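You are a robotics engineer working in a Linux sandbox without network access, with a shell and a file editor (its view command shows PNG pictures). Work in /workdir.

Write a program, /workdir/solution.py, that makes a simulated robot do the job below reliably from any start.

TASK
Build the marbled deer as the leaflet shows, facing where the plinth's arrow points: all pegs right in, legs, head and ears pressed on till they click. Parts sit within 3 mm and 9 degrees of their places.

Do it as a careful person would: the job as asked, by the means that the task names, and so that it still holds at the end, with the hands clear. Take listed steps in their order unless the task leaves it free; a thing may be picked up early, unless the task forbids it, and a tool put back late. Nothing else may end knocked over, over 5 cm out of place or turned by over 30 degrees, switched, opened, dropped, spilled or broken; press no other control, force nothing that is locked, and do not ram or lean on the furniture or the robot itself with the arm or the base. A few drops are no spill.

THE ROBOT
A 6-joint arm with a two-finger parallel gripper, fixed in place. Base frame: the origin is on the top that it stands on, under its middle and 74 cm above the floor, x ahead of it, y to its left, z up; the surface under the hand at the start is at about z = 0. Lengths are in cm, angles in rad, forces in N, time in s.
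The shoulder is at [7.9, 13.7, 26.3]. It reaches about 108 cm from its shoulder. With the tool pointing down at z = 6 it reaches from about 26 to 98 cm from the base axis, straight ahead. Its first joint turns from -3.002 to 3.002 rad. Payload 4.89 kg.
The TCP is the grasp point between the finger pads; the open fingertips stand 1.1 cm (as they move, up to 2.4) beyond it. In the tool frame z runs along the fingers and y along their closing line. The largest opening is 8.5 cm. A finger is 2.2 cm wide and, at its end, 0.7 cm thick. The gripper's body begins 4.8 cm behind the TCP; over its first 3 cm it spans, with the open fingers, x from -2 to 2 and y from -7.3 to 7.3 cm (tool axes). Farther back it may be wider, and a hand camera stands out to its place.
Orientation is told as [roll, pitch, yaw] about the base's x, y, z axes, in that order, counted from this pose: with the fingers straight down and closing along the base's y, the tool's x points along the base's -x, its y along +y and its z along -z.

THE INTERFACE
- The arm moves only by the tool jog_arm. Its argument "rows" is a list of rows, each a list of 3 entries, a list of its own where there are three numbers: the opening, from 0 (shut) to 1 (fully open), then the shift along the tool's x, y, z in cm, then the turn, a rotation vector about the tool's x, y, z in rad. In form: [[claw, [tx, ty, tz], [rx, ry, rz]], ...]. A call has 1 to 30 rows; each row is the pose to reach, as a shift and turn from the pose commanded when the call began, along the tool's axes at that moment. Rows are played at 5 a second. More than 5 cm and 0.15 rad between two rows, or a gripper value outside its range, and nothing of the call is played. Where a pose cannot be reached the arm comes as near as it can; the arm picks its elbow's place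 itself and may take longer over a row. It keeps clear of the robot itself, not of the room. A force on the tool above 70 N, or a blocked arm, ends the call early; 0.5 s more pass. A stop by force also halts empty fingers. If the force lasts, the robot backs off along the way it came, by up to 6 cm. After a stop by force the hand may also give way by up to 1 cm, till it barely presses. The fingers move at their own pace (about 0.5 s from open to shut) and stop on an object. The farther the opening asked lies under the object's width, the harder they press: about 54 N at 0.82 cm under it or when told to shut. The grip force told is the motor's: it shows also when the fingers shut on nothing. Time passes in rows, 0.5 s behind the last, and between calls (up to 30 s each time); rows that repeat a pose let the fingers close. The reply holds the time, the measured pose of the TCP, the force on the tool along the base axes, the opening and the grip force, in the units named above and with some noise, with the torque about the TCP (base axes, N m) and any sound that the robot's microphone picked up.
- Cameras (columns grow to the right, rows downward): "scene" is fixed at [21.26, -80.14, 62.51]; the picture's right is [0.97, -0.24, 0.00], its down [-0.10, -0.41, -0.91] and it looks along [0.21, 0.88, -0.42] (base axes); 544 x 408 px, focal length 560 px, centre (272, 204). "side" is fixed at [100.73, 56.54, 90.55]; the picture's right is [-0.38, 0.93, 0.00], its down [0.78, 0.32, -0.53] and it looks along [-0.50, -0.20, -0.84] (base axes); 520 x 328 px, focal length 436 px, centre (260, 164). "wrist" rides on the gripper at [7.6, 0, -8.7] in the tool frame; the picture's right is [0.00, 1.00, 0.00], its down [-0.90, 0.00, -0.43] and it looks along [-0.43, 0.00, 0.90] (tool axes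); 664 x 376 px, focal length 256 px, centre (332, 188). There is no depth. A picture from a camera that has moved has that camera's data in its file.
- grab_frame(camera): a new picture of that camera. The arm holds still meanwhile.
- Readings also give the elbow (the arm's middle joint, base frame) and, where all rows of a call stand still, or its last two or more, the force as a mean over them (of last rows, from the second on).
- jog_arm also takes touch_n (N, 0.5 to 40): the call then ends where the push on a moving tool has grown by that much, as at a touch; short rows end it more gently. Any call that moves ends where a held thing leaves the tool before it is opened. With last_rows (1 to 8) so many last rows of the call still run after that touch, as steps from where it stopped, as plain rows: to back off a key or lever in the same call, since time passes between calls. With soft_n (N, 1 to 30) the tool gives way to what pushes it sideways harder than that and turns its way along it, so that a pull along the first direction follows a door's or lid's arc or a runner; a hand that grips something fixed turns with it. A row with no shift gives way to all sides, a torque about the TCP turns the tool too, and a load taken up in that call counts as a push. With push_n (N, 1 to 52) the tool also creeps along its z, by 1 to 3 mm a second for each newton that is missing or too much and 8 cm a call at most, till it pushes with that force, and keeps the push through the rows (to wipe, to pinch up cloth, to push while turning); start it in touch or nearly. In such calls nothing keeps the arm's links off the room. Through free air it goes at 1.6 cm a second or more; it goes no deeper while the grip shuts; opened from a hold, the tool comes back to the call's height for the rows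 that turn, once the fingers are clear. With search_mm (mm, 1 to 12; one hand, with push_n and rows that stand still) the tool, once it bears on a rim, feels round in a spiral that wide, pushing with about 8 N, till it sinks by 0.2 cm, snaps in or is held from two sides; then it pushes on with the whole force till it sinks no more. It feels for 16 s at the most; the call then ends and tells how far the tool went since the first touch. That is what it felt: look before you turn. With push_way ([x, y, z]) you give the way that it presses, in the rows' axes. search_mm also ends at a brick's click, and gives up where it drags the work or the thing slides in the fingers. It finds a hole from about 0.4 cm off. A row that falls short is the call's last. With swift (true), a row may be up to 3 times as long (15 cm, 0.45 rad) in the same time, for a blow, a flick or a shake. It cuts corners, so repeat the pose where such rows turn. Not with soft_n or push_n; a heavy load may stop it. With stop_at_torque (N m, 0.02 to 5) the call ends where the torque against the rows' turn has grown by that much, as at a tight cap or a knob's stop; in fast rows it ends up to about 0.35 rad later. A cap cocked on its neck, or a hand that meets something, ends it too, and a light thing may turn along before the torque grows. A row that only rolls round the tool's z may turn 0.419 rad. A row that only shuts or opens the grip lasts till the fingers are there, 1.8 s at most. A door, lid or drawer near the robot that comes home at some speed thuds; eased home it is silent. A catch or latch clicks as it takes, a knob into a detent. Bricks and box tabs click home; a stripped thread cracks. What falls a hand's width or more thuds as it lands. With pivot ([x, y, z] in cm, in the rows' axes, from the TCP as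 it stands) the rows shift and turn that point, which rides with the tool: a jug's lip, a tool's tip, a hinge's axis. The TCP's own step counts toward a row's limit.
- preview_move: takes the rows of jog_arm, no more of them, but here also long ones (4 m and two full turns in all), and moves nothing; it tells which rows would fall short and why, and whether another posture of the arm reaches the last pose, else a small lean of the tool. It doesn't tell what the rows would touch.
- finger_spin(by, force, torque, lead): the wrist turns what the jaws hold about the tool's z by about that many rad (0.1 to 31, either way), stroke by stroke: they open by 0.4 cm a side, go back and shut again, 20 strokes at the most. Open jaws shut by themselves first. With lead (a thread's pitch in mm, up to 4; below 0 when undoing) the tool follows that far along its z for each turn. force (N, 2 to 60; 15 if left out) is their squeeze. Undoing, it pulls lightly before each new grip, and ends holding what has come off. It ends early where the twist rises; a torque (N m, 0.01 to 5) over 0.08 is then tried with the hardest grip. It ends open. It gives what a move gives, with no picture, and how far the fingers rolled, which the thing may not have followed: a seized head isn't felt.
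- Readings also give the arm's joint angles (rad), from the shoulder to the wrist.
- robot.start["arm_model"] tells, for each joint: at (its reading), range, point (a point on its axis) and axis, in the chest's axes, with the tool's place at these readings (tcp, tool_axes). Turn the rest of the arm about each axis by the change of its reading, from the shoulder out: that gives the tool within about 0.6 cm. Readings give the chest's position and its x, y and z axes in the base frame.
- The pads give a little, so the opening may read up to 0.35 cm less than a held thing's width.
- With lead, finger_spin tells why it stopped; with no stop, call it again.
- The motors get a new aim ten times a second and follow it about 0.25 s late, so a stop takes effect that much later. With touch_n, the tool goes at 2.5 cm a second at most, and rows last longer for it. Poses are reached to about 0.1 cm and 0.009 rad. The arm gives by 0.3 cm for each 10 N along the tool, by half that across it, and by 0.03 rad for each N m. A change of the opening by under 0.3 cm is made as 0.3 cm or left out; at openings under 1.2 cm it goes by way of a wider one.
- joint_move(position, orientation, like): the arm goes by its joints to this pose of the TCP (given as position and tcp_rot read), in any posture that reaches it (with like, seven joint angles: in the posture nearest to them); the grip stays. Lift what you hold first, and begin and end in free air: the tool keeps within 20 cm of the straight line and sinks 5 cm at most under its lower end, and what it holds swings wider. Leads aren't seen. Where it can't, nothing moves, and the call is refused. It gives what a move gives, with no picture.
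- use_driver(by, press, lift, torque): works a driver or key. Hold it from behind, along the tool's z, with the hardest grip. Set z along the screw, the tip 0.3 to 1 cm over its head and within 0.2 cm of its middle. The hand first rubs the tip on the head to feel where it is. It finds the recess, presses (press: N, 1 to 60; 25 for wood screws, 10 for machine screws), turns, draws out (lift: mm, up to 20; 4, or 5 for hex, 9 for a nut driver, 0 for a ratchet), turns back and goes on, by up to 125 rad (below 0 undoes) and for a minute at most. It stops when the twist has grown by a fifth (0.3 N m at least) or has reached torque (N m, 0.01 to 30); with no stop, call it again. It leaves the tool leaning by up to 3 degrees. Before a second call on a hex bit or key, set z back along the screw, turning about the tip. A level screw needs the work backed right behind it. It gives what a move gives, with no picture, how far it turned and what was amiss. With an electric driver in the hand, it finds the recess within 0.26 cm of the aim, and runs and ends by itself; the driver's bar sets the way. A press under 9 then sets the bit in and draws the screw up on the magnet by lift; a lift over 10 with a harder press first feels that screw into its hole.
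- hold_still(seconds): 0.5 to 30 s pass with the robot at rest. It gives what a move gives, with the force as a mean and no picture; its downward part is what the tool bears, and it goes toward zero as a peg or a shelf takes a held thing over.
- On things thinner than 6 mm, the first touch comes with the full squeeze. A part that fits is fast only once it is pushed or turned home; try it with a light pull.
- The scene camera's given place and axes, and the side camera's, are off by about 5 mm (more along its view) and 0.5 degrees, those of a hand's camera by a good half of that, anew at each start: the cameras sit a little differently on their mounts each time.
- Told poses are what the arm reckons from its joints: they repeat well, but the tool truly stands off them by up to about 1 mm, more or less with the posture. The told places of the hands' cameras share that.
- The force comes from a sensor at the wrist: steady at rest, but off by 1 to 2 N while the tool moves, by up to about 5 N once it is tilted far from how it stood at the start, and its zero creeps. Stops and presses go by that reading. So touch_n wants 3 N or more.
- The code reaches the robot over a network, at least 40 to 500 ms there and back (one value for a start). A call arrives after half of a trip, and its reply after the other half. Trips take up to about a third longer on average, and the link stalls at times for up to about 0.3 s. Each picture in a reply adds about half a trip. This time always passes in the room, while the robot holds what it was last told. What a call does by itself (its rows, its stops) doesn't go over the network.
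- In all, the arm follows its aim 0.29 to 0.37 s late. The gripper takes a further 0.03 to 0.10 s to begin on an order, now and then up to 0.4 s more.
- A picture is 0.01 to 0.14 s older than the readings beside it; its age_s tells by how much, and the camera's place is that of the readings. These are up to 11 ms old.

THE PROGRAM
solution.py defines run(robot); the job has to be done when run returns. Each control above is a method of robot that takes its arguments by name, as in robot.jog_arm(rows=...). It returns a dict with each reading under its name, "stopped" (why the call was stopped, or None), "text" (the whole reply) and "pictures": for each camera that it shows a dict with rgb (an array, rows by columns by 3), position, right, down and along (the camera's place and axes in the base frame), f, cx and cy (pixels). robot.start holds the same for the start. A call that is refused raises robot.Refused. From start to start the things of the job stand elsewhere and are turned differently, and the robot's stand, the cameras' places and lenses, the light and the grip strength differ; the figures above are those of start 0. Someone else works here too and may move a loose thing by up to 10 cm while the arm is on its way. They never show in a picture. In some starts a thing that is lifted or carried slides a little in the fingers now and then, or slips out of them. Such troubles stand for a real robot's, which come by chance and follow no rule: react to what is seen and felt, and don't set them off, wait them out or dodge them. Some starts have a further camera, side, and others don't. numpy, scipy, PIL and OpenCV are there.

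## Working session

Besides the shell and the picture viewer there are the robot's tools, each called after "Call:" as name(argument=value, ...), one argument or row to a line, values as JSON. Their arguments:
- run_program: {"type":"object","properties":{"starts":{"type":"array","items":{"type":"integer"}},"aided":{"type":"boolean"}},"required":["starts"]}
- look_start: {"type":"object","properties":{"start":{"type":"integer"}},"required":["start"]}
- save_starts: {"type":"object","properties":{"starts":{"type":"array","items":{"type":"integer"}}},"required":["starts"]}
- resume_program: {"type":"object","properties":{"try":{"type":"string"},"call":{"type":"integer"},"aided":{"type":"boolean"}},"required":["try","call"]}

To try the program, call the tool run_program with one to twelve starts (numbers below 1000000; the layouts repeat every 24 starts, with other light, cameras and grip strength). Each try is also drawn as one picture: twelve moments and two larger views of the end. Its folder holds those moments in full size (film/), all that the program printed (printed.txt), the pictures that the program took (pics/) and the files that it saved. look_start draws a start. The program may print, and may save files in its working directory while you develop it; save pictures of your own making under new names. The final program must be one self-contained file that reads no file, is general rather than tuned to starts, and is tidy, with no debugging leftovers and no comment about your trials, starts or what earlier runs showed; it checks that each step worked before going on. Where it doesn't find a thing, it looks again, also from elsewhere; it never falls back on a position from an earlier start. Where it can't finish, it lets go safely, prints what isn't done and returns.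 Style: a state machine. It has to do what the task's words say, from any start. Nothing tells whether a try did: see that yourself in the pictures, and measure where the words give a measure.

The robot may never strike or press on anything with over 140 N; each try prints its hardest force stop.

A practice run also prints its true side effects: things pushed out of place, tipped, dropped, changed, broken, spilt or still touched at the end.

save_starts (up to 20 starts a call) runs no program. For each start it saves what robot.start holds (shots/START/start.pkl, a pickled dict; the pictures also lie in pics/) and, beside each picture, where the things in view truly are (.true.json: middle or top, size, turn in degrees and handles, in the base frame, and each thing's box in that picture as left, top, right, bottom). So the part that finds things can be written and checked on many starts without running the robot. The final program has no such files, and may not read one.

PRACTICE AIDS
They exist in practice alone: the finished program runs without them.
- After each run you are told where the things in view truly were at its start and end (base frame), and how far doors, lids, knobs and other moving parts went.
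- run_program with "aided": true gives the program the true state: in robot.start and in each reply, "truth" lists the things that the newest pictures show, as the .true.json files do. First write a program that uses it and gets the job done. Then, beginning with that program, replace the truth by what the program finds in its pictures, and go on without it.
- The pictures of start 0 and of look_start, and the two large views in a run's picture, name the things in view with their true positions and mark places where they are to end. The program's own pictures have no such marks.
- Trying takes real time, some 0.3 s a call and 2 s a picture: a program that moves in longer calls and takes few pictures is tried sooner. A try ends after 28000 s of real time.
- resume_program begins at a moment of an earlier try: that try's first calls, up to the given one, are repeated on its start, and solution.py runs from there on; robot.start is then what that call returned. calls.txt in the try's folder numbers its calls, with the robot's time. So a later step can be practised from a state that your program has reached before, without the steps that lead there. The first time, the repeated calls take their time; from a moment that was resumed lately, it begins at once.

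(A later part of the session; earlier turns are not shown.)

```bash
cd /workdir; cat dev/src/l_builder.py
```

```text
# ---------------------------------------------------------------- the builder

AS_GRIPPED = np.array([0.025, 0.025, 0.025, 0.03, 0.015, 0.04])
IN_HAND = np.array([0.1, 0.03, 0.1, 0.04, 0.1, 0.08])
SLID_IN_HAND = np.array([0.25, 0.04, 0.25, 0.08, 0.15, 0.08])
FLUSH = np.array([1, 1.6, 1, 0.1, 1, 0.1])
PLAY_IN_FIT = np.array([0.06, 0.06, 0.05, 0.015, 0.015, 0.03])
LOOSE_IN_FIT = np.array([0.3, 0.3, 0.3, 0.1, 0.1, 0.1])
GIVE, CAUGHT, ENTERED = 0.025, 0.07, 0.22
MOST_TROUBLES, MOST_GRIPS, MOST_EARLY_GRIPS, MOST_PROBES, MOST_PRESSES = 14, 18, 5, 18, 4


class Builder(Scout):
    """The state machine: each state does one thing, checks it, and returns the next state."""

    def __init__(self, robot):
        super().__init__(robot)
        self.ready = self.engaged = False
        self.step = self.part = self.grasp = self.gripped = self.seat = self.stop = self.focus = None
        self.options, self.views, self.failed, self.unsure = [], [], [], set()
        self.troubles, self.grips, self.presses = Counter(), Counter(), Counter()
        self.aims = self.reviews = self.clicks_at_grip = 0

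    def run(self, state):
        while state is not None:
            try:
                state = state()
            except Exception as trouble:
                name = self.step.name if self.step else "survey"
                print(f"{name}: {trouble}")
                log("TROUBLE", state.__name__, trouble if isinstance(trouble, Trouble) else _tb.format_exc()[-600:])
                self.troubles[name] += 1
                state = None if state == self.finish else self.recover if self.troubles[name] < MOST_TROUBLES else self.finish
        left = [step.name for step in STEPS if step.name not in self.table.built or step.name in self.unsure]
        print("Not done: " + ", ".join(left) if left else "The deer is built.")

    # ------------------------------------------------------------ states

    def survey(self):
        table = self.table
        views = self.find_fixtures()
        around = self.calibrate(21, [])
        self.focus = table.plinth[:3, 3]
        self.search(views + around, self.focus, 0.45)
        if table.missing(0):
            self.look_again(self.focus, 0.3)
        self.wary = False
        self.calibrate(16, around)
        self.ready = True
        return self.choose

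    def choose(self):
        """Takes up the next step of the leaflet and its part; but first any part that would be hemmed in by its turn."""
        table = self.table
        due = table.due()
        if not due:
            return self.review
        keep(self, due[0].name)
        ahead = itertools.product(reversed(due[1:]), table.things) if len(due) == len(STEPS) else ()
        step, hemmed = next(((step, part) for step, part in ahead if part.kind == step.kind and self.needs_moving(part, step)), (due[0], None))
        if step is not self.step:
            self.step, self.failed = step, []
            log("=====", step.name, "EARLY" if hemmed else "", round(_time.time() - _STATE['t0']))
        if self.grips[step.name] >= MOST_GRIPS:
            return self.finish
        parts = [part for part in table.like(step.kind) if part.kind == step.kind or part.score < 1 or self.troubles[step.name] % 3 == 2]
        if not parts:
            raise Trouble(f"the {step.kind} is not in sight")
        self.part = hemmed or min(parts, key=lambda part: (part.kind != step.kind, part.snags, np.linalg.norm(part.place - table.plinth[:3, 3])))
        return self.examine

    def examine(self):
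        self.focus = self.part.place
        self.views = self.inspect(self.part)
        if self.part.kind != self.step.kind:
            return self.choose
        return self.plan if self.step is self.table.due()[0] else self.forestall

    def forestall(self):
        """Plans to move a part, ahead of its turn, out of where it would be hemmed in."""
        part, step, table = self.part, self.step, self.table
        if not self.needs_moving(part, step):
            return self.choose
        options, solids = self.grasps_to_try(True), table.solids(part) + table.growth(step)
        to_seat = seat_costs(options, table.plinth @ SEATS[step.name], step, solids)
        _, self.stop, self.options = stopover(part, options, pick_costs(options, part.lying, table.solids(part)), to_seat, table.free_spots(part), solids)
        return self.pick if self.options else self.nudge

    def plan(self):
        """Finds a grasp that takes the part straight to its seat, or else to a place to take it anew."""
        part, step, table = self.part, self.step, self.table
        solids = table.solids(part)
        for spare in (False, True):
            options = self.grasps_to_try(spare)
            to_pick, to_seat = pick_costs(options, part.lying, solids), seat_costs(options, table.seat(step), step, solids)
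            self.options, self.stop = ranked(options, own_costs(options) + to_pick + to_seat), None
            direct = self.options[0].cost if self.options else np.inf
            if direct < 5 + part.stopovers:
                return self.pick
        cost, pose, firsts = stopover(part, options, to_pick, to_seat, table.free_spots(part), solids)
        log("stopover", direct, cost, pose is not None and pose[2].round(2))
        if cost + 2 * part.stopovers < direct:
            self.options, self.stop = firsts, pose
        return self.pick if self.options and part.snags < 3 else self.nudge

    def nudge(self):
        """Pushes a part that can't be grasped as it lies to where there is more room."""
        hand, part, table = self.hand, self.part, self.table
        self.grips[self.step.name] += 1
        solids = table.solids(part)
        for pose, shift in itertools.islice(shoves(part, solids, solids + table.growth(self.step), table.plinth[:3, 3]), 6):
            if self.travel(pose @ frame(-Z * 4), SHOVE_WIDTH, [pose, shifted(pose, shift)]):
                break
        else:
            part.snags, part.at_ease = part.snags + 1, True
            if self.options or self.step is not table.due()[0]:
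                return self.pick if self.options else self.choose
            raise Trouble(f"the {part.kind} can be neither grasped nor pushed as it lies")
        log("nudge", shift, lean(pose))
        hand.settle(pose @ frame(-Z * 4))
        self.engaged, start = True, pose[:3, 3]
        if not hand.feel((pose - hand.aim)[:3, 3], 5, 0.25) or apart(hand.pose, pose)[0] < 0.3:
            hand.feel(shift, 8, 0.4)
            part.pose = shifted(part.pose, unit(shift) * max((hand.pose[:3, 3] - start) @ unit(shift) - 1.0, 0))
            hand.move(shifted(hand.aim, -0.3 * unit(shift)))
        self.withdraw()
        part.score, part.snags = 0.0, 0
        return self.examine

    def pick(self):
        hand = self.hand
        self.part.snags += 1
        self.grip(self.part, self.options, self.table.solids(self.part))
        self.table.things.remove(self.part)
        hand.move(shifted(hand.aim, Z * 3), 0.5)
        self.views, self.aims = [self.look()], 0
        self.find_in_hand(self.views[0])
        return self.aim if self.stop is None else self.set_down

    def set_down(self):
        hand, part = self.hand, self.part
        self.carry_to(shifted(self.stop @ inverse(self.held.pose), Z * 2.5))
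        self.find_in_hand(self.look())
        hand.settle(shifted(self.stop @ inverse(self.held.pose), Z * 0.5))
        hand.feel(-Z * 0.7, 3.5, 0.06)
        part.pose, part.score, part.snags, part.stopovers = hand.pose @ self.held.pose, 0.0, 0, part.stopovers + 1
        self.table.things.append(part)
        self.let_go()
        self.failed = []
        return self.examine

    def aim(self):
        """Brings the part before its seat, and measures the part and the seat from there."""
        hand, step, table = self.hand, self.step, self.table
        self.seat = table.seat(step)
        self.carry_to(self.hand_at(step.depth + 2.0))
        views = []
        before = hand.aim
        for pose in self.seat_viewpoints():
            hand.go(straight(hand.aim, before) + straight(before, pose))
            views.append(self.look())
        self.find_in_hand(views[-1])
        self.find_seat(views)
        hand.go(straight(hand.aim, before) + straight(before, self.hand_at(step.depth + 2.0)))
        hand.settle(self.hand_at(step.depth + 0.5))
        views.append(self.look())
        self.find_in_hand(views[-1])
        self.find_seat(views)
        if clearance(self.hand_at(0), hand_balls(hand.width), table.solids())[0] < -0.25:
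            raise Trouble(f"the {step.kind} sits so in the fingers that they would be in the way")
        return self.insert

    def insert(self):
        """Feels for the socket, where it was seen and then round about, and works the part in where it catches."""
        hand, step = self.hand, self.step
        hand.settle(self.hand_at(step.depth + 0.35))
        rim = self.slide_in()
        shifts, deepest, wiggles = self.probes(rim - step.depth), self.short_of(), self.wiggles()
        for _ in range(MOST_PROBES):
            if self.is_in(rim):
                break
            hand.move(self.drawn_back(hand.aim, rim + 0.3), 0.3)
            pose = wiggles.pop(0) if wiggles and deepest < rim - CAUGHT else shifted(self.hand_at(0), shifts.pop(0))
            log("probe", twist(self.seat, self.drawn_back(pose, 0) @ self.held.pose).round(2))
            hand.settle(self.drawn_back(pose, rim + 0.3))
            self.slide_in(rim)
            rim = max(rim, self.short_of())
            if self.short_of() < deepest - CAUGHT:
                deepest, wiggles = self.short_of(), self.wiggles()
        if not self.is_in(rim):
            self.aims += 1
            hand.move(self.drawn_back(hand.aim, step.depth + 2.0), 0.3)
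            if self.aims < 2:
                return self.aim
            raise Trouble(f"the {step.name} does not go in")
        self.unsure.add(step.name)
        self.table.built[step.name] = self.table.built[step.onto] @ step.seat
        return self.push_home

    def push_home(self):
        """Presses a part that clicks until it does, and lets go."""
        hand, step = self.hand, self.step
        before = self.clicks_at_grip
        for force in (20, 30, 38, 45, 52) if step.clicks else ():
            if hand.clicks == before:
                hand.push(self.way(), force, 12)
                log("push", force, self.short_of())
        if hand.clicks > before or not step.clicks:
            self.unsure.discard(step.name)
        self.let_go()
        return self.check

    def check(self):
        """Measures how the part sits."""
        step, table = self.step, self.table
        place, views = carry(table.seat(step), SHAPES[step.kind].middle), [self.look()]
        screens = table.surroundings() + table.deer_solids(step.name)
        for slant in (0.5, 0.6, 0.3):
            views.append(self.look_at(place, 14 + SHAPES[step.kind].radius, views, slant, screens))
            result = self.measure(step, views)
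            if result.score > SURE and self.sits_well(step, result):
                break
        return self.settle_up(step, result) or self.choose

    def press(self):
        """Takes hold of a part that is not right in, and pushes it home."""
        step, table = self.step, self.table
        self.presses[step.name] += 1
        self.seat = table.seat(step)
        part, solids = Thing(step.kind, table.plinth @ table.built[step.name]), table.surroundings() + table.deer_solids(step.name)
        options = grasps(step.kind)
        costs = own_costs(options) + sum(seat_costs(options, pose, step, solids, False) for pose in (part.pose, self.seat))
        self.grip(part, ranked(options, costs), solids)
        self.slide_in(step.depth)
        return self.push_home

    def poke(self):
        """Pushes a level peg right in with the shut fingertips, which leaves it free to find its own line."""
        hand, step, table = self.hand, self.step, self.table
        self.presses[step.name] += 1
        self.seat, shape = table.seat(step), SHAPES[step.kind]
        way, back = self.way(), step.peg - step.way * (9 - first_hit(shape.solids, step.peg - 9 * step.way, step.way[None])[0])
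        place = carry(table.plinth @ table.built[step.name], back)
        run_up = (carry(self.seat, back) - place) @ way + 0.8
        poses = pokes(place + way * (run_up - 0.8), way)
        gaps = clearance(poses, hand_balls(0), table.surroundings() + table.deer_solids(step.name))
        poses = [pose for pose in poses[gaps > 0.6] if clearance(shifted(pose, -way * run_up), hand_balls(0), table.solids())[0] > 0.4]
        pose = next((pose for pose in poses[:10] if self.travel(shifted(pose, -way * (run_up + 1.5)), 0, [pose])), None)
        if pose is None:
            return self.press
        hand.settle(shifted(pose, -way * run_up))
        self.engaged = True
        hand.feel(way * (run_up + 0.25), 4, 0.05)
        log("poked", (hand.pose - pose)[:3, 3] @ way, hand.reading["force"])
        hand.go(straight(hand.aim, shifted(pose, -way * 0.3), 0.08) + [shifted(pose, -way * 2)])
        self.engaged = False
        self.unsure.discard(step.name)
        return self.check

    def review(self):
        """Looks at the deer from all sides, and goes back to any part that has shifted."""
        table, views = self.table, []
        self.reviews += 1
        for side in np.arange(4) * np.pi / 2 + np.pi / 4:
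            towards = table.plinth[:3, :3] @ turn(Z * side) @ unit([1, 0, -0.6])
            with contextlib.suppress(NoWay):
                views.append(self.look_at(carry(table.plinth, 13 * Z), 25, views, 0.7, table.surroundings(), towards))
        for step in STEPS:
            if self.reviews < 4 and not step.clicks and all(other.onto != step.name for other in STEPS):
                result = self.measure(step, views)
                state = self.settle_up(step, result) if result.seen > 60 else None
                if state:
                    self.step = step
                    return state
        return self.finish

    def recover(self):
        """Frees the hand after a trouble, and finds out how things lie now."""
        hand, table = self.hand, self.table
        if not self.ready:
            table.things = []
            return self.survey
        if self.grasp is not None:
            self.failed.append(self.grasp)
        if self.held is not None and hand.holds and self.step.name not in table.built:
            self.lay_aside()
        if self.held is not None:
            self.focus = hand.pose[:3, 3]
        if self.grasp is not None:
            self.let_go()
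        if self.engaged:
            self.withdraw()
        self.look_again(self.focus, 0.45 if self.troubles[self.step.name] < 3 else 0.3)
        return self.check if self.step.name in table.built and self.step.name in self.unsure else self.choose

    def finish(self):
        """Leaves the hand empty, open and clear."""
        if self.held is not None and self.hand.holds:
< truncated lines 299-309 >
... table, options = self.table, grasps(part.kind)
        if part.at_ease or self.grips[step.name] + self.troubles[step.name] >= MOST_EARLY_GRIPS:
            return False
        then = (own_costs(options) + pick_costs(options, part.lying, table.foreseen(step, part))).min()
        part.at_ease = then < SPARE or then < (own_costs(options) + pick_costs(options, part.lying, table.solids(part))).min() + 1.5
        log("at ease", part.kind, then, part.at_ease) if then > 2 else None
        return not part.at_ease

    def grasps_to_try(self, spare):
        """The part's grasps, with or without the spare ones; those like one that has failed cost more."""
        options = grasps(self.part.kind) + [grasp for block in self.table.like("block") for grasp in groove_grasps(self.part, block)]
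        return [grasp._replace(cost=grasp.cost + 1.5 * sum(likeness_of(grasp, other) for other in self.failed))
                for grasp in options if spare or grasp.cost < SPARE]

    def grip(self, part, options, screens):
        """Closes the fingers on a part, with the first of these grasps that the hand can get to."""
        hand = self.hand
        self.grips[self.step.name] += 1
        for grasp in options[:12]:
            opening = min(grasp.width + PICK_PLAY, FULL_WIDTH)
            if self.travel(part.pose @ grasp.hand @ frame(-Z * 4), opening, [part.pose @ grasp.hand]):
                break
        else:
            self.failed += options[:12:4]
            raise NoWay(f"there is no way to the {part.kind}")
        log("grasp", round(grasp.cost, 1), "width", grasp.width, "line", grasp.hand[:3, 1].round(1), "along", grasp.hand[:3, 2].round(1), "lean", lean(hand.aim))
        view = self.look()
        result = fit(part.shape, part.pose, [view], [0.1, 0.1, 0.02, 0.01, 0.01, 0.02], NEAR, screens)
        log("before grip", result.score, result.seen, twist(part.pose, result.pose)[:3])
        snap("pregrasp", [(view, part.shape, result.pose, screens)])
        if result.score < 0.4 and result.seen > 20:
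            raise Trouble(f"the {part.kind} is no longer where it was")
        part.pose = result.pose
        goal = part.pose @ grasp.hand
        hand.settle(goal @ frame(-Z * 4))
        self.grasp = grasp
        low = tip_height(goal, grasp.width) < 0.25
        goal = shifted(goal, Z * (0.25 - tip_height(goal, grasp.width)) * low)
        if not self.reach_round(goal, clearance(goal, hand_balls(hand.width), screens, -np.inf)[0] < 0.25):
            raise Trouble(f"the fingers met something on their way round the {part.kind}")
        if low:
            hand.touch_down(grasp.width)
        self.clicks_at_grip = hand.clicks
        hand.set_opening(grasp.width - 1.0, gently=True)
        log("gripped", hand.width - grasp.width)
        if not -0.45 < hand.width - grasp.width < 0.25:
            raise Trouble(f"the fingers did not close on the {part.kind} as they should")
        inside = inverse(hand.pose) @ part.pose
        squaring = np.cross(inside[:3, :3] @ grasp.hand[:3, 1], Y) * grasp.flush
        self.gripped = frame(carry(inside, grasp.centre) * [1, 0, 1], turn(squaring) @ inside[:3, :3]) @ frame(-grasp.centre)
        self.held = Thing(part.kind, self.gripped)

    def reach_round(self, goal, snug):
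        """Feels the open fingers forward to a pose, in a snug place also a little to the sides of it; returns whether they got there."""
        hand = self.hand
        for aside in (0, 0.16, -0.16, 0.32, -0.32) if snug else (0,):
            pose = goal @ frame(X * aside)
            if aside:
                back = pose @ frame(Z * (twist(goal, hand.pose)[2] - 0.5))
                hand.move(hand.aim @ frame(-Z * 0.5))
                hand.settle(back)
            if not hand.feel((pose - hand.aim)[:3, 3], 6, 0.25) or apart(hand.pose, pose)[0] < 0.2:
                return True
            log("met something", aside, twist(pose, hand.pose))
        return False

    def find_in_hand(self, view):
        """Measures how the part sits in the fingers: much as it was gripped, unless it is seen to have slid."""
        held, pivot = self.held, self.grasp.centre
        deer = self.table.deer([name for name in self.table.built if name != self.step.name]).moved(self.table.plinth)
        views, place = [view.bare.behind(deer.moved(inverse(view.holder)).solids)], carry(self.gripped, pivot)
        if not self.hand.holds:
            raise Trouble(f"the {held.kind} is no longer in the fingers")

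        def slide(result):
            return apart(self.gripped @ frame(pivot), result.pose @ frame(pivot))

        def evidence(result):
            return (result.score - 0.45) * result.seen / max(best.seen, 1) - np.dot(slide(result), [0.08, 0.15])

        hold = FLUSH if self.grasp.flush else 1
        best = fit(held.shape, self.gripped, views, AS_GRIPPED * hold, NEAR + FINE, pivot=pivot)
        slid = fit(held.shape, best.pose, views, IN_HAND * hold, NEAR + FINE, prior=self.gripped, pivot=pivot)
        if slid.score < 0.85 or self.aims:
            starts = [frame(place + (x, 0, z), Y * angle) @ frame(-place) @ self.gripped
                      for x, z, angle in itertools.product((-0.4, 0, 0.4), (-0.4, 0, 0.4), (-0.4, -0.2, 0, 0.2, 0.4))]
            far = max((fit(held.shape, start, views, SLID_IN_HAND * hold, (5,) + NEAR, pivot=pivot) for start in starts), key=evidence)
            slid = far if evidence(far) > evidence(slid) + (0.03 if self.aims else 0.1) else slid
        shift, angle = slide(best)
        log("in hand", best.score, slid.score, evidence(slid) - evidence(best), *[np.r_[carry(T, pivot) - carry(self.gripped, pivot), Rotation.from_matrix(T[:3, :3] @ self.gripped[:3, :3].T).as_rotvec()].round(2) for T in (best.pose, slid.pose)])
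        if evidence(slid) > evidence(best) + (-0.03 if shift > 0.13 or angle > 0.1 else 0.03 if self.aims else 0.09):
            log("SLID")
            best, self.gripped = slid, slid.pose
        snap("inhand", [(views[-1], held.shape, best.pose)])
        if best.score < DOUBTFUL - 0.1:
            raise Trouble(f"the {held.kind} can't be made out in the fingers")
        held.pose = best.pose

    def carry_to(self, pose):
        if not self.travel(pose):
            raise NoWay(f"there is no way to carry the {self.held.kind}")

    def lay_aside(self):
        """Lowers what the fingers hold onto a free place on the table."""
        hand = self.hand
        height = 2.5 + 2 * self.held.shape.radius
        poses = [upright(frame(spot, turn(Z * yaw) @ hand.aim[:3, :3]), height) for spot in self.table.free_spots() for yaw in (0, 1.6, -1.6)]
        if not any(self.travel(pose) for pose in poses):
            raise NoWay(f"there is no place to lay the {self.held.kind} aside")
        hand.feel(Z * (tip_reach(hand.width) + 0.2 - height), 4, 0.2)

    def let_go(self):
        hand = self.hand
        hand.set_opening(max(min(self.grasp.width + RELEASE_PLAY, FULL_WIDTH), hand.opening), gently=True)
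        self.held = self.grasp = None
        self.withdraw()

    def withdraw(self):
        """Draws the fingers back along their length, as far as the arm can."""
        self.engaged, poses = False, straight(self.hand.aim, self.hand.aim @ frame(-Z * 4), 0.6)
        poses = list(itertools.compress(poses, posture_margin(joints(np.array(poses))) > -50))
        if poses:
            self.hand.go(poses)

    # ------------------------------------------------------------ fitting a part

    def way(self):
        return self.seat[:3, :3] @ self.step.way

    def hand_at(self, out):
        """The hand's pose with the held part so far out from its seat."""
        return shifted(self.seat, -self.way() * out) @ inverse(self.held.pose)

    def short_of(self):
        """How far the held part still is from its seat."""
        return (self.hand_at(0) - self.hand.pose)[:3, 3] @ self.way()

    def is_in(self, rim):
        """Whether the held part is so far past the socket's rim that only a push is wanting."""
        return self.short_of() < (rim - ENTERED if self.step.clicks else self.step.depth / 2)

    def drawn_back(self, pose, out):
        """A pose of the hand, shifted along the way until the held part is so far out from its seat."""
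        return shifted(pose, self.way() * ((self.hand_at(out) - pose)[:3, 3] @ self.way()))

    def seat_viewpoints(self):
        """Two poses a little to the sides of the hand's, from which the most shows of the deer round the seat."""
        table, here, view = self.table, self.hand.aim, self.views[-1]
        sides = [sign * here[:3, axis] for axis in (0, 1) for sign in (-1, 1)]
        poses = [shifted(here, side * far + Z * up) for side in sides for far in (3, 5.5) for up in (0.5, 3)]
        gaps = [clearance(straight(here, pose, 1.0), self.balls(), table.solids()).min() for pose in poses]
        poses = [pose for pose, gap in zip(poses, gaps) if gap > min(0.6, max(gaps) - 0.1)]
        middle, shown = carry(inverse(table.plinth) @ self.seat, self.held.shape.middle), []
        for pose in poses:
            edges = outline(table.deer(), table.plinth, view.moved(pose @ inverse(view.holder)), table.surroundings())
            shown.append(np.exp(-np.linalg.norm(edges.points - middle, axis=1) / 3).sum() + 1)
        first = poses[np.argmax(shown)]
        return first, poses[np.argmax([count * apart(pose, first)[0] for pose, count in zip(poses, shown)])]

    def find_deer(self, views, without=None, screens=()):
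        """The plinth's pose as the arm reckons it in these views."""
        table = self.table
        shape = table.deer([name for name in table.built if name != without])
        return fit(shape, table.plinth, views, ARM_ERROR, NEAR, table.surroundings() + list(screens), slack=0.07)

    def find_seat(self, views):
        table, step = self.table, self.step
        whole = self.find_deer(views)
        log("deer", whole.score, whole.seen, twist(table.plinth, whole.pose))
        if whole.score < DOUBTFUL:
            raise Trouble("the deer is not as it should be")
        onto = whole.pose @ table.built[step.onto]
        if step.onto != "plinth":
            others = table.deer([name for name in table.built if name != step.onto]).moved(whole.pose).solids
            onto = fit(SHAPES[KINDS[step.onto]], onto, views, PLAY_IN_FIT, FINE, table.surroundings() + others).pose
        snap("seat", [(v, SHAPES[KINDS[step.onto]], onto, table.deer_solids(step.onto)) for v in views[-1:]])
        self.seat = onto @ step.seat

    def probes(self, early):
        """Shifts at which to feel for a socket whose rim was met that early, likeliest first: a picture tells least along its line of sight."""
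        hand, way = self.hand, self.way()
        sight = hand.pose[:3, :3] @ unit(self.held.place - hand.camera.mount[:3, 3])
        doubt = np.linalg.inv(0.08 ** 2 * np.eye(3) + 0.15 ** 2 * np.outer(sight, sight))
        across = self.seat[:3, :3].T[np.abs(self.step.way) < 0.5]
        shifts = [0.16 * np.array(cell) @ across for cell in itertools.product(range(-3, 4), repeat=2) if any(cell)]
        return sorted(shifts, key=lambda shift: (way * early - shift) @ doubt @ (way * early - shift))

    def wiggles(self):
        """The hand's pose, turned a little about the peg or shifted a little across it."""
        step, part = self.step, self.hand.pose @ self.held.pose
        turns = [frame(step.peg, step.way * angle) @ frame(-step.peg) for angle in (0.04, -0.04, 0.08, -0.08)]
        shifts = [frame(side * axis) for axis in np.eye(3)[np.abs(step.way) < 0.5] for side in (0.1, -0.1)]
        return [part @ move @ inverse(self.held.pose) for move in turns[:2] + shifts + turns[2:]]

    def slide_in(self, rim=None):
        """Feels the held part along its way, harder while it seems to go in; returns how far from the seat the socket's rim lies."""
        hand, step, way = self.hand, self.step, self.way()
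        free, near = hand.rest(), 0.35 if step.clicks else 0.12
        for force in (4, 7, 10, 13) if way[2] < -0.5 else (3.5, 5, 6.5, 8):
            hand.feel(way * max((self.hand_at(-0.25) - hand.aim)[:3, 3] @ way, 0.1), force, 0.08)
            felt, short = hand.rest() - free, self.short_of()
            rim = rim or max(short, step.depth - 0.1)
            log("touch", force, short, felt @ self.seat[:3, :3])
            if short < near or hand.clicks > self.clicks_at_grip or force > 4 and short > rim - 0.05:
                break
            aside = felt - way * (felt @ way)
            hand.move(shifted(hand.aim, np.clip(GIVE * aside, -0.1, 0.1)))
        return rim

    def measure(self, step, views):
        """How a built part sits: its pose in the plinth's axes."""
        table, shape = self.table, SHAPES[step.kind]
        whole = self.find_deer(views, step.name, shape.moved(table.seat(step)).solids)
        seat = whole.pose @ table.built[step.onto] @ step.seat
        screens = table.surroundings() + table.deer([name for name in table.built if name != step.name]).moved(whole.pose).solids
        best = fit(shape, seat, views, PLAY_IN_FIT if step.clicks and step.name not in self.unsure else LOOSE_IN_FIT, NEAR + FINE, screens)
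        for out in (0.5, 1.0, 1.5) if best.score < SURE else ():
            other = fit(shape, seat @ frame(-step.way * out), views, 2 * LOOSE_IN_FIT, WIDE, screens)
            best = other if other.score > best.score + 0.1 else best
        log("CHECK", step.name, best.score, best.seen, twist(seat, best.pose), "deer", whole.score)
        snap("check", [(v, shape, best.pose, screens) for v in views[-2:]])
        return best._replace(pose=inverse(whole.pose) @ best.pose)

    def sits_well(self, step, result):
        """Whether a part is right in; a level peg gets one push in any case unless it is well within the mark."""
        middle = frame(SHAPES[step.kind].middle)
        off = twist(self.table.built[step.onto] @ step.seat @ middle, result.pose @ middle)
        mark = 0.12 if step.way[2] == 0 and not self.presses[step.name] else 0.2
        return -off[:3] @ step.way < mark or step.clicks and step.name not in self.unsure

    def settle_up(self, step, result):
        """Notes how a part was found to sit; returns the state that puts it right, if it needs that."""
        table = self.table
        if result.score < DOUBTFUL - 0.1 and (step.name in self.unsure or not step.clicks):
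            del table.built[step.name]
            self.step, self.focus = step, table.plinth[:3, 3]
            raise Trouble(f"the {step.name} is not in its place")
        if result.score > DOUBTFUL:
            table.built[step.name] = result.pose
        if not self.sits_well(step, result):
            self.unsure.add(step.name)
        if step.name in self.unsure and self.presses[step.name] < MOST_PRESSES:
            return self.poke if step.way[2] == 0 else self.press
        return None


def run(robot):
    builder = Builder(robot)
    builder.run(builder.survey)
```

Call:
run_program(
  starts=[134,135,136,137,138,139,140,141,142,143],
)

```text
start 134: the program ran to its end; ended at 1648 s after 785 calls; force stops 1, the hardest at 70 N; side effects: none; picture: runs/028_start134/film.png
truly, at the start (base frame, cm): deer plinth middle [57.0, -18.5, 1.6], turned -39.0 degrees; deer body middle [28.4, -10.7, 4.6], turned 120.0 degrees; bell collar middle [42.7, -38.8, 0.6], turned -74.0 degrees; deer antler middle [78.7, -8.8, 4.3], turned -4.0 degrees; deer arm middle [80.0, -3.3, 2.7], turned -17.0 degrees; deer antler middle [83.2, -9.1, 4.3], turned 176.0 degrees; deer arm middle [87.1, -31.2, 2.7], turned 83.0 degrees; deer muzzle middle [72.6, -38.9, 1.3], turned 164.0 degrees; deer tail middle [55.8, -33.1, 1.0], turned -6.0 degrees; deer leg middle [42.1, -29.5, 1.6], turned 169.0 degrees; deer leg middle [41.9, -21.9, 2.9], turned 16.0 degrees; deer head middle [40.1, -10.9, 3.4], turned -85.0 degrees; deer ear middle [70.9, -8.2, 3.0], turned -4.0 degrees; deer ear middle [88.0, 0.1, 0.5], turned -23.0 degrees
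truly, at the end (base frame, cm): deer plinth middle [57.0, -18.5, 1.6], turned -39.0 degrees; deer body middle [56.9, -18.5, 10.6], turned -39.0 degrees; bell collar middle [56.6, -18.8, 13.2], turned -39.0 degrees; deer antler middle [58.5, -19.7, 22.6], turned -38.0 degrees; deer arm middle [60.5, -21.2, 8.9], turned -38.0 degrees; deer antler middle [55.4, -17.3, 22.6], turned 142.0 degrees; deer arm middle [53.5, -15.7, 8.9], turned 140.0 degrees; deer muzzle middle [54.9, -21.1, 16.1], turned -37.0 degrees; deer tail middle [59.0, -16.0, 8.1], turned -40.0 degrees; deer leg middle [55.0, -17.6, 4.5], turned -39.0 degrees; deer leg middle [58.3, -20.2, 4.5], turned -39.0 degrees; deer head middle [57.0, -18.5, 16.9], turned -38.0 degrees; deer ear middle [53.6, -15.9, 21.1], turned -38.0 degrees; deer ear middle [60.3, -21.1, 21.1], turned -38.0 degrees; leaflet middle [61.8, 11.5, 13.3], turned 0.0 degrees; parts block middle [80.7, -12.1, 1.2], turned -4.0 degrees
right leg: the leg sits so in the fingers that they would be in the way
left ear: a move was cut short: stopped in row 3: the force on the tool passed its limit at 70 N (the readings are from after the stop); the commanded pose is now the measured one
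The deer is built.

start 135: the program ran to its end; ended at 1786 s after 824 calls; force stops 0; side effects: none; picture: runs/028_start135/film.png
truly, at the start (base frame, cm): deer plinth middle [17.7, 55.9, 1.6], turned 88.0 degrees; deer body middle [6.0, 42.5, 4.6], turned -39.0 degrees; bell collar middle [30.7, 60.7, 0.6], turned -175.0 degrees; deer antler middle [8.5, 75.3, 4.3], turned 88.0 degrees; deer arm middle [18.4, 84.2, 2.7], turned -2.0 degrees; deer antler middle [8.7, 79.8, 4.3], turned -92.0 degrees; deer arm middle [31.0, 81.1, 2.7], turned 132.0 degrees; deer muzzle middle [23.2, 74.2, 1.3], turned 162.0 degrees; deer tail middle [5.9, 60.7, 1.0], turned -57.0 degrees; deer leg middle [20.6, 43.8, 1.6], turned 151.0 degrees; deer leg middle [25.4, 30.9, 1.6], turned -130.0 degrees; deer head middle [13.6, 28.8, 3.4], turned -49.0 degrees; deer ear middle [12.2, 68.6, 1.6], turned 126.0 degrees; deer ear middle [2.6, 90.9, 0.5], turned 0.0 degrees; leaflet middle [-14.0, 59.8, 13.3], turned 100.0 degrees
truly, at the end (base frame, cm): deer plinth middle [17.7, 55.9, 1.6], turned 88.0 degrees; deer body middle [17.8, 56.0, 10.6], turned 88.0 degrees; bell collar middle [18.2, 55.9, 13.2], turned 88.0 degrees; deer antler middle [17.9, 58.0, 22.6], turned 88.0 degrees; deer arm middle [18.0, 60.4, 8.9], turned 88.0 degrees; deer antler middle [17.8, 54.0, 22.6], turned -92.0 degrees; deer arm middle [17.7, 51.5, 8.9], turned -92.0 degrees; deer muzzle middle [21.1, 55.9, 16.1], turned 88.0 degrees; deer tail middle [14.5, 56.1, 8.1], turned 88.0 degrees; deer leg middle [18.3, 58.0, 4.5], turned 88.0 degrees; deer leg middle [18.2, 53.8, 4.5], turned 89.0 degrees; deer head middle [17.8, 56.0, 16.9], turned 88.0 degrees; deer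 ear middle [17.7, 51.7, 21.1], turned 88.0 degrees; deer ear middle [17.9, 60.2, 21.1], turned 90.0 degrees; leaflet middle [-14.0, 59.8, 13.3], turned 100.0 degrees
left ear: the fingers did not close on the left ear as they should
The deer is built.

start 136: the program ran to its end; ended at 1738 s after 776 calls; force stops 0; side effects: none; picture: runs/028_start136/film.png
truly, at the start (base frame, cm): deer plinth middle [37.8, -37.7, 1.6], turned -49.0 degrees; deer body middle [21.5, -30.4, 4.6], turned 137.0 degrees; bell collar middle [18.9, -12.5, 0.6], turned 59.0 degrees; deer antler middle [58.1, -48.3, 4.3], turned -45.0 degrees; deer arm middle [60.6, -39.5, 2.7], turned 56.0 degrees; deer antler middle [61.3, -51.5, 4.3], turned 135.0 degrees; deer arm middle [59.8, -71.1, 2.7], turned -97.0 degrees; deer muzzle middle [78.7, -49.7, 1.3], turned -10.0 degrees; deer tail middle [44.5, -27.9, 1.0], turned 175.0 degrees; deer leg middle [27.8, -53.7, 1.6], turned 164.0 degrees; deer leg middle [19.9, -45.1, 1.6], turned -19.0 degrees; deer head middle [31.1, -18.9, 3.4], turned 99.0 degrees; deer ear middle [51.6, -38.9, 0.5], turned 134.0 degrees; deer ear middle [68.1, -66.1, 0.5], turned 179.0 degrees; parts block middle [57.4, -52.2, 1.2], turned -45.0 degrees; leaflet middle [51.6, -12.0, 13.3], turned -38.0 degrees
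truly, at the end (base frame, cm): deer plinth middle [38.0, -37.9, 1.6], turned -47.0 degrees; deer body middle [37.9, -37.9, 10.6], turned -47.0 degrees; bell collar middle [37.6, -38.2, 13.2], turned -44.0 degrees; deer antler middle [58.1, -48.3, 4.3], turned -45.0 degrees; deer arm middle [41.1, -41.2, 8.9], turned -52.0 degrees; deer antler middle [61.3, -51.5, 4.3], turned 135.0 degrees; deer arm middle [28.5, -24.2, 1.0], turned -50.0 degrees; deer muzzle middle [78.7, -49.7, 1.3], turned -10.0 degrees; deer tail middle [40.3, -35.6, 8.1], turned -46.0 degrees; deer leg middle [39.0, -39.7, 4.5], turned -46.0 degrees; deer leg middle [36.1, -36.7, 4.5], turned -47.0 degrees; deer head middle [38.0, -37.8, 17.0], turned -45.0 degrees; deer ear middle [38.8, -63.0, 0.5], turned -8.0 degrees; deer ear middle [41.1, -40.7, 21.3], turned -45.0 degrees; leaflet middle [51.6, -12.0, 13.3], turned -38.0 degrees
collar: the collar can't be made out where it was
left ear: the part slipped out of the fingers
left ear: the right ear can't be made out where it was
left ear: the left ear can't be made out where it was
left ear: the left ear can't be made out where it was
left ear: the left ear can't be made out where it was
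left ear: the left ear can't be made out where it was
left ear: the left ear can't be made out where it was
Not done: left ear, right ear, left antler, right antler, muzzle

start 137: the program ran to its end; ended at 2084 s after 936 calls; force stops 0; side effects: none; picture: runs/028_start137/film.png
truly, at the start (base frame, cm): deer plinth middle [38.1, -46.4, 1.6], turned 46.0 degrees; deer body middle [32.1, -28.6, 4.6], turned -30.0 degrees; bell collar middle [8.3, -36.8, 0.6], turned -120.0 degrees; deer antler middle [57.5, -61.5, 4.3], turned -48.0 degrees; deer arm middle [30.7, -53.8, 2.7], turned -37.0 degrees; deer antler middle [60.5, -64.9, 4.3], turned 132.0 degrees; deer arm middle [75.3, -57.7, 2.7], turned 112.0 degrees; deer muzzle middle [25.0, -37.4, 1.3], turned 14.0 degrees; deer tail middle [33.6, -62.9, 1.0], turned 150.0 degrees; deer leg middle [21.2, -50.9, 1.6], turned -175.0 degrees; deer leg middle [15.8, -43.6, 1.6], turned -144.0 degrees; deer head middle [21.9, -23.0, 3.4], turned 24.0 degrees; deer ear middle [54.6, -49.3, 0.5], turned 26.0 degrees; deer ear middle [65.1, -58.7, 0.5], turned -99.0 degrees; parts block middle [56.6, -65.4, 1.2], turned -48.0 degrees; leaflet middle [55.4, -22.0, 13.3], turned -36.0 degrees
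truly, at the end (base frame, cm): deer plinth middle [38.1, -46.3, 1.6], turned 46.0 degrees; deer body middle [38.2, -46.4, 10.6], turned 46.0 degrees; bell collar middle [38.5, -46.7, 13.2], turned 46.0 degrees; deer antler middle [39.5, -44.9, 22.6], turned 46.0 degrees; deer arm middle [41.2, -43.2, 8.9], turned 45.0 degrees; deer antler middle [36.7, -47.8, 22.6], turned -134.0 degrees; deer arm middle [35.1, -49.6, 8.9], turned -134.0 degrees; deer muzzle middle [40.5, -48.7, 16.1], turned 46.0 degrees; deer tail middle [35.8, -44.1, 8.1], turned 47.0 degrees; deer leg middle [39.9, -45.2, 4.5], turned 45.0 degrees; deer leg middle [37.0, -48.2, 4.5], turned 45.0 degrees; deer head middle [38.1, -46.3, 16.9], turned 46.0 degrees; deer ear middle [35.1, -49.4, 21.1], turned 45.0 degrees; deer ear middle [41.1, -43.4, 21.2], turned 45.0 degrees
left ear: the part slipped out of the fingers
left ear: the right ear can't be made out where it was
left ear: the part slipped out of the fingers
The deer is built.

start 138: the program ran to its end; ended at 1842 s after 815 calls; force stops 0; side effects: none; picture: runs/028_start138/film.png
truly, at the start (base frame, cm): deer plinth middle [47.1, 35.2, 1.6], turned -145.0 degrees; deer body middle [33.5, 19.5, 4.6], turned 55.0 degrees; bell collar middle [41.2, -3.7, 0.6], turned -72.0 degrees; deer antler middle [58.9, 54.6, 4.3], turned 45.0 degrees; deer arm middle [76.1, 70.1, 2.7], turned 168.0 degrees; deer antler middle [62.1, 57.8, 4.3], turned -135.0 degrees; deer arm middle [72.2, 23.0, 2.7], turned 158.0 degrees; deer muzzle middle [77.3, 52.1, 1.3], turned 111.0 degrees; deer tail middle [52.4, 58.7, 1.0], turned -118.0 degrees; deer leg middle [49.6, 12.9, 1.6], turned -156.0 degrees; deer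 leg middle [41.7, 8.9, 1.6], turned 98.0 degrees; deer head middle [26.5, 25.3, 3.4], turned 38.0 degrees; deer ear middle [48.1, 53.2, 0.5], turned 172.0 degrees; deer ear middle [77.0, 61.4, 0.5], turned 144.0 degrees
truly, at the end (base frame, cm): deer plinth middle [47.1, 35.2, 1.6], turned -145.0 degrees; deer body middle [47.0, 35.3, 10.6], turned -145.0 degrees; bell collar middle [46.8, 35.6, 13.2], turned -145.0 degrees; deer antler middle [45.4, 34.1, 22.6], turned -146.0 degrees; deer arm middle [50.8, 37.7, 8.9], turned 34.0 degrees; deer antler middle [48.7, 36.3, 22.6], turned 34.0 degrees; deer arm middle [43.3, 32.7, 8.9], turned -145.0 degrees; deer muzzle middle [45.2, 38.0, 16.1], turned -146.0 degrees; deer tail middle [48.9, 32.6, 8.1], turned -144.0 degrees; deer leg middle [45.1, 34.5, 4.5], turned -147.0 degrees; deer leg middle [48.5, 36.8, 4.5], turned -146.0 degrees; deer head middle [47.1, 35.2, 16.9], turned -146.0 degrees; deer ear middle [50.6, 37.6, 21.2], turned -145.0 degrees; deer ear middle [43.6, 32.8, 21.1], turned -146.0 degrees; parts block middle [62.8, 53.9, 1.2], turned 45.0 degrees
right leg: the leg is no longer where it was
The deer is built.

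start 139: the program ran to its end; ended at 1770 s after 841 calls; force stops 0; side effects: none; picture: runs/028_start139/film.png
truly, at the start (base frame, cm): deer plinth middle [60.4, -2.8, 1.6], turned 77.0 degrees; deer body middle [45.2, -1.9, 4.6], turned 12.0 degrees; bell collar middle [35.9, -24.4, 0.6], turned 125.0 degrees; deer antler middle [81.9, -0.9, 4.3], turned -2.0 degrees; deer arm middle [79.5, 10.3, 2.7], turned 74.0 degrees; deer antler middle [86.5, -1.1, 4.3], turned 178.0 degrees; deer arm middle [95.2, 6.8, 2.7], turned 122.0 degrees; deer muzzle middle [53.7, -25.8, 1.3], turned -112.0 degrees; deer tail middle [75.1, -14.5, 1.0], turned -98.0 degrees; deer leg middle [58.0, -18.3, 1.6], turned -16.0 degrees; deer leg middle [46.0, -11.0, 1.6], turned -155.0 degrees; deer head middle [33.7, -2.6, 3.4], turned -150.0 degrees; deer ear middle [70.5, 9.1, 0.5], turned -90.0 degrees; deer ear middle [83.2, 2.0, 0.5], turned -135.0 degrees
truly, at the end (base frame, cm): deer plinth middle [60.4, -2.8, 1.6], turned 77.0 degrees; deer body middle [60.5, -2.9, 10.6], turned 77.0 degrees; bell collar middle [60.9, -3.0, 13.2], turned 76.0 degrees; deer antler middle [60.9, -0.9, 22.6], turned 76.0 degrees; deer arm middle [61.5, 1.4, 8.9], turned 76.0 degrees; deer antler middle [59.9, -4.8, 22.6], turned -104.0 degrees; deer arm middle [59.5, -7.2, 8.9], turned -103.0 degrees; deer muzzle middle [63.6, -3.7, 16.1], turned 76.0 degrees; deer tail middle [57.3, -2.1, 8.1], turned 76.0 degrees; deer leg middle [61.4, -0.9, 4.5], turned 78.0 degrees; deer leg middle [60.4, -5.0, 4.5], turned 81.0 degrees; deer head middle [60.4, -2.9, 16.9], turned 76.0 degrees; deer ear middle [59.4, -7.0, 21.1], turned 77.0 degrees; deer ear middle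 [61.5, 1.2, 21.2], turned 74.0 degrees; leaflet middle [54.1, 23.3, 13.3], turned 0.0 degrees
left ear: the part slipped out of the fingers
muzzle: the muzzle is no longer where it was
The deer is built.

start 140: the program ran to its end; ended at 2751 s after 1321 calls; force stops 0; side effects: none; picture: runs/028_start140/film.png
truly, at the start (base frame, cm): deer plinth middle [18.6, 60.7, 1.6], turned -178.0 degrees; deer body middle [23.6, 28.8, 4.6], turned 85.0 degrees; bell collar middle [32.9, 55.6, 0.6], turned 82.0 degrees; deer antler middle [20.6, 84.0, 4.3], turned 75.0 degrees; deer arm middle [8.2, 75.7, 2.7], turned -30.0 degrees; deer antler middle [21.8, 88.3, 4.3], turned -105.0 degrees; deer arm middle [33.1, 68.3, 2.7], turned 146.0 degrees; deer muzzle middle [11.9, 90.2, 1.3], turned -101.0 degrees; deer tail middle [2.6, 91.6, 1.0], turned 66.0 degrees; deer leg middle [41.0, 59.1, 1.6], turned -4.0 degrees; deer leg middle [43.6, 44.8, 1.6], turned 149.0 degrees; deer head middle [13.8, 39.6, 3.4], turned 56.0 degrees; deer ear middle [18.6, 76.3, 3.0], turned 75.0 degrees; deer ear middle [20.0, 97.2, 0.5], turned 110.0 degrees
truly, at the end (base frame, cm): deer plinth middle [18.7, 59.8, 1.6], turned 173.0 degrees; deer body middle [18.8, 59.9, 10.6], turned 173.0 degrees; bell collar middle [18.9, 60.4, 13.2], turned 171.0 degrees; deer antler middle [16.9, 60.1, 22.6], turned 171.0 degrees; deer arm middle [14.3, 60.3, 8.9], turned 177.0 degrees; deer antler middle [20.8, 59.5, 22.6], turned -9.0 degrees; deer arm middle [23.3, 59.1, 8.9], turned -14.0 degrees; deer muzzle middle [19.3, 63.1, 16.1], turned 171.0 degrees; deer tail middle [18.3, 56.4, 8.1], turned 170.0 degrees; deer leg middle [16.7, 60.6, 4.5],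 turned 175.0 degrees; deer leg middle [20.9, 60.1, 4.5], turned 173.0 degrees; deer head middle [18.8, 59.8, 16.9], turned 171.0 degrees; deer ear middle [23.0, 59.2, 21.1], turned 172.0 degrees; deer ear middle [14.6, 60.5, 21.2], turned 170.0 degrees
left leg: the part slipped out of the fingers
right leg: the part slipped out of the fingers
left arm: the part slipped out of the fingers
tail: the tail can't be made out in the fingers
right ear: the right ear is not in its place
right ear: the part slipped out of the fingers
The deer is built.

start 141: the program ran to its end; ended at 1754 s after 751 calls; force stops 0; side effects: none; picture: runs/028_start141/film.png
truly, at the start (base frame, cm): deer plinth middle [13.5, 61.7, 1.6], turned -95.0 degrees; deer body middle [10.7, 46.8, 4.6], turned -2.0 degrees; bell collar middle [27.2, 35.3, 0.6], turned 29.0 degrees; deer antler middle [15.9, 82.8, 4.3], turned 88.0 degrees; deer arm middle [19.9, 82.0, 3.1], turned 171.0 degrees; deer antler middle [16.1, 87.3, 4.3], turned -92.0 degrees; deer arm middle [8.6, 81.9, 2.7], turned 9.0 degrees; deer muzzle middle [34.8, 68.6, 1.3], turned 172.0 degrees; deer tail middle [35.2, 84.7, 1.0], turned 170.0 degrees; deer leg middle [26.2, 52.9, 1.6], turned 152.0 degrees; deer leg middle [40.7, 46.7, 1.6], turned -55.0 degrees; deer head middle [13.5, 31.2, 3.4], turned 154.0 degrees; deer ear middle [15.5, 74.9, 3.0], turned 88.0 degrees; deer ear middle [9.4, 76.0, 0.5], turned -70.0 degrees; leaflet middle [-5.3, 60.0, 13.3], turned 90.0 degrees; parts block middle [19.2, 84.9, 1.2], turned 88.0 degrees
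truly, at the end (base frame, cm): deer plinth middle [13.5, 61.7, 1.6], turned -95.0 degrees; deer body middle [13.4, 61.7, 10.6], turned -95.0 degrees; bell collar middle [13.0, 61.7, 13.2], turned -96.0 degrees; deer antler middle [13.3, 59.7, 22.6], turned -96.0 degrees; deer arm middle [13.8, 66.1, 8.9], turned 86.0 degrees; deer antler middle [13.7, 63.7, 22.6], turned 84.0 degrees; deer arm middle [13.0, 57.2, 8.9], turned -95.0 degrees; deer muzzle middle [10.2, 62.0, 16.1], turned -96.0 degrees; deer tail middle [16.7, 61.4, 8.1], turned -95.0 degrees; deer leg middle [12.8, 59.7, 4.5], turned -97.0 degrees; deer leg middle [13.2, 63.8, 4.5], turned -96.0 degrees; deer head middle [13.5, 61.7, 16.9], turned -96.0 degrees; deer ear middle [14.0, 65.9, 21.1], turned -97.0 degrees; deer ear middle [13.0, 57.5, 21.1], turned -98.0 degrees; parts block middle [19.2, 84.9, 1.2], turned 88.0 degrees; leaflet middle [-5.3, 60.0, 13.3], turned 90.0 degrees
The deer is built.

start 142: the program ran to its end; ended at 1561 s after 800 calls; force stops 0; side effects: none; picture: runs/028_start142/film.png
truly, at the start (base frame, cm): deer plinth middle [52.7, -12.0, 1.6], turned -47.0 degrees; deer body middle [29.1, -10.0, 4.6], turned 136.0 degrees; bell collar middle [37.8, -18.3, 0.6], turned 6.0 degrees; deer antler middle [73.2, -20.1, 4.3], turned -45.0 degrees; deer arm middle [58.9, -21.0, 2.7], turned 146.0 degrees; deer antler middle [76.4, -23.3, 4.3], turned 135.0 degrees; deer arm middle [83.2, -46.0, 2.7], turned 167.0 degrees; deer muzzle middle [57.1, -34.5, 1.3], turned 152.0 degrees; deer tail middle [54.5, -29.0, 1.0], turned 123.0 degrees; deer leg middle [48.8, 6.3, 1.6], turned 173.0 degrees; deer leg middle [41.3, -4.4, 1.6],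 turned -119.0 degrees; deer head middle [39.0, 18.7, 3.4], turned 160.0 degrees; deer ear middle [65.9, -11.1, 0.5], turned 4.0 degrees; deer ear middle [90.4, -25.9, 0.5], turned -165.0 degrees; leaflet middle [74.3, 3.2, 13.3], turned -45.0 degrees
truly, at the end (base frame, cm): deer plinth middle [52.7, -12.0, 1.6], turned -47.0 degrees; deer body middle [52.7, -12.1, 10.6], turned -47.0 degrees; bell collar middle [52.4, -12.4, 13.2], turned -47.0 degrees; deer antler middle [54.2, -13.5, 22.6], turned -48.0 degrees; deer arm middle [55.7, -15.3, 8.9], turned -47.0 degrees; deer antler middle [51.5, -10.5, 22.6], turned 132.0 degrees; deer arm middle [49.8, -8.7, 8.9], turned 133.0 degrees; deer muzzle middle [50.3, -14.2, 16.2], turned -49.0 degrees; deer tail middle [55.1, -9.8, 8.1], turned -46.0 degrees; deer leg middle [50.9, -10.8, 4.5], turned -48.0 degrees; deer leg middle [53.8, -13.9, 4.5], turned -50.0 degrees; deer head middle [52.8, -12.0, 16.9], turned -48.0 degrees; deer ear middle [50.0, -8.9, 21.2], turned -48.0 degrees; deer ear middle [55.6, -15.2, 21.2], turned -49.0 degrees; leaflet middle [74.3, 3.2, 13.3], turned -45.0 degrees
The deer is built.

start 143: the program ran to its end; ended at 3914 s after 1886 calls; force stops 0; side effects: none; picture: runs/028_start143/film.png
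truly, at the start (base frame, cm): deer plinth middle [14.7, 59.3, 1.6], turned 94.0 degrees; deer body middle [6.9, 44.4, 4.6], turned 159.0 degrees; bell collar middle [39.7, 41.8, 0.6], turned -11.0 degrees; deer antler middle [13.3, 84.5, 4.3], turned 76.0 degrees; deer arm middle [18.0, 47.1, 2.7], turned -72.0 degrees; deer antler middle [14.4, 88.9, 4.3], turned -104.0 degrees; deer arm middle [30.4, 89.1, 1.0], turned 84.0 degrees; deer muzzle middle [34.4, 75.3, 1.3], turned -119.0 degrees; deer tail middle [-8.6, 94.2, 1.0], turned 151.0 degrees; deer leg middle [29.5, 63.3, 1.6], turned -90.0 degrees; deer leg middle [25.5, 42.0, 1.6], turned -35.0 degrees; deer head middle [16.4, 25.5, 3.4], turned -81.0 degrees; deer ear middle [3.3, 56.9, 0.5], turned -160.0 degrees; deer ear middle [5.1, 89.8, 0.5], turned -40.0 degrees
truly, at the end (base frame, cm): deer plinth middle [14.8, 59.5, 1.6], turned 94.0 degrees; deer body middle [14.7, 59.5, 10.7], turned -86.0 degrees; bell collar middle [14.3, 59.5, 13.3], turned -86.0 degrees; deer antler middle [14.8, 57.5, 22.7], turned -86.0 degrees; deer arm middle [15.1, 54.9, 9.0], turned -86.0 degrees; deer antler middle [14.5, 61.5, 22.7], turned 94.0 degrees; deer arm middle [14.5, 64.0, 9.0], turned 94.0 degrees; deer muzzle middle [41.3, 16.9, 1.3], turned -93.0 degrees; deer tail middle [18.0, 59.7, 8.2], turned -85.0 degrees; deer leg middle [14.5, 57.4, 4.6], turned -86.0 degrees; deer leg middle [14.1, 61.6, 4.6], turned -86.0 degrees; deer head middle [14.7, 59.5, 17.0], turned -86.0 degrees; deer ear middle [14.3, 63.7, 21.3], turned -85.0 degrees; deer ear middle [14.9, 55.2, 21.3], turned -88.0 degrees
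right arm: the fingers met something on their way round the arm
right arm: the fingers met something on their way round the arm
right arm: the right arm is not in its place
tail: the part slipped out of the fingers
right ear: the part slipped out of the fingers
right ear: the fingers did not close on the right ear as they should
muzzle: the muzzle is not in its place
muzzle: the muzzle is not in its place
muzzle: the muzzle is not in its place
muzzle: the muzzle is not in its place
muzzle: there is no way to the muzzle
muzzle: the muzzle is not in its place
muzzle: the part slipped out of the fingers
Not done: left leg, right leg, muzzle
```

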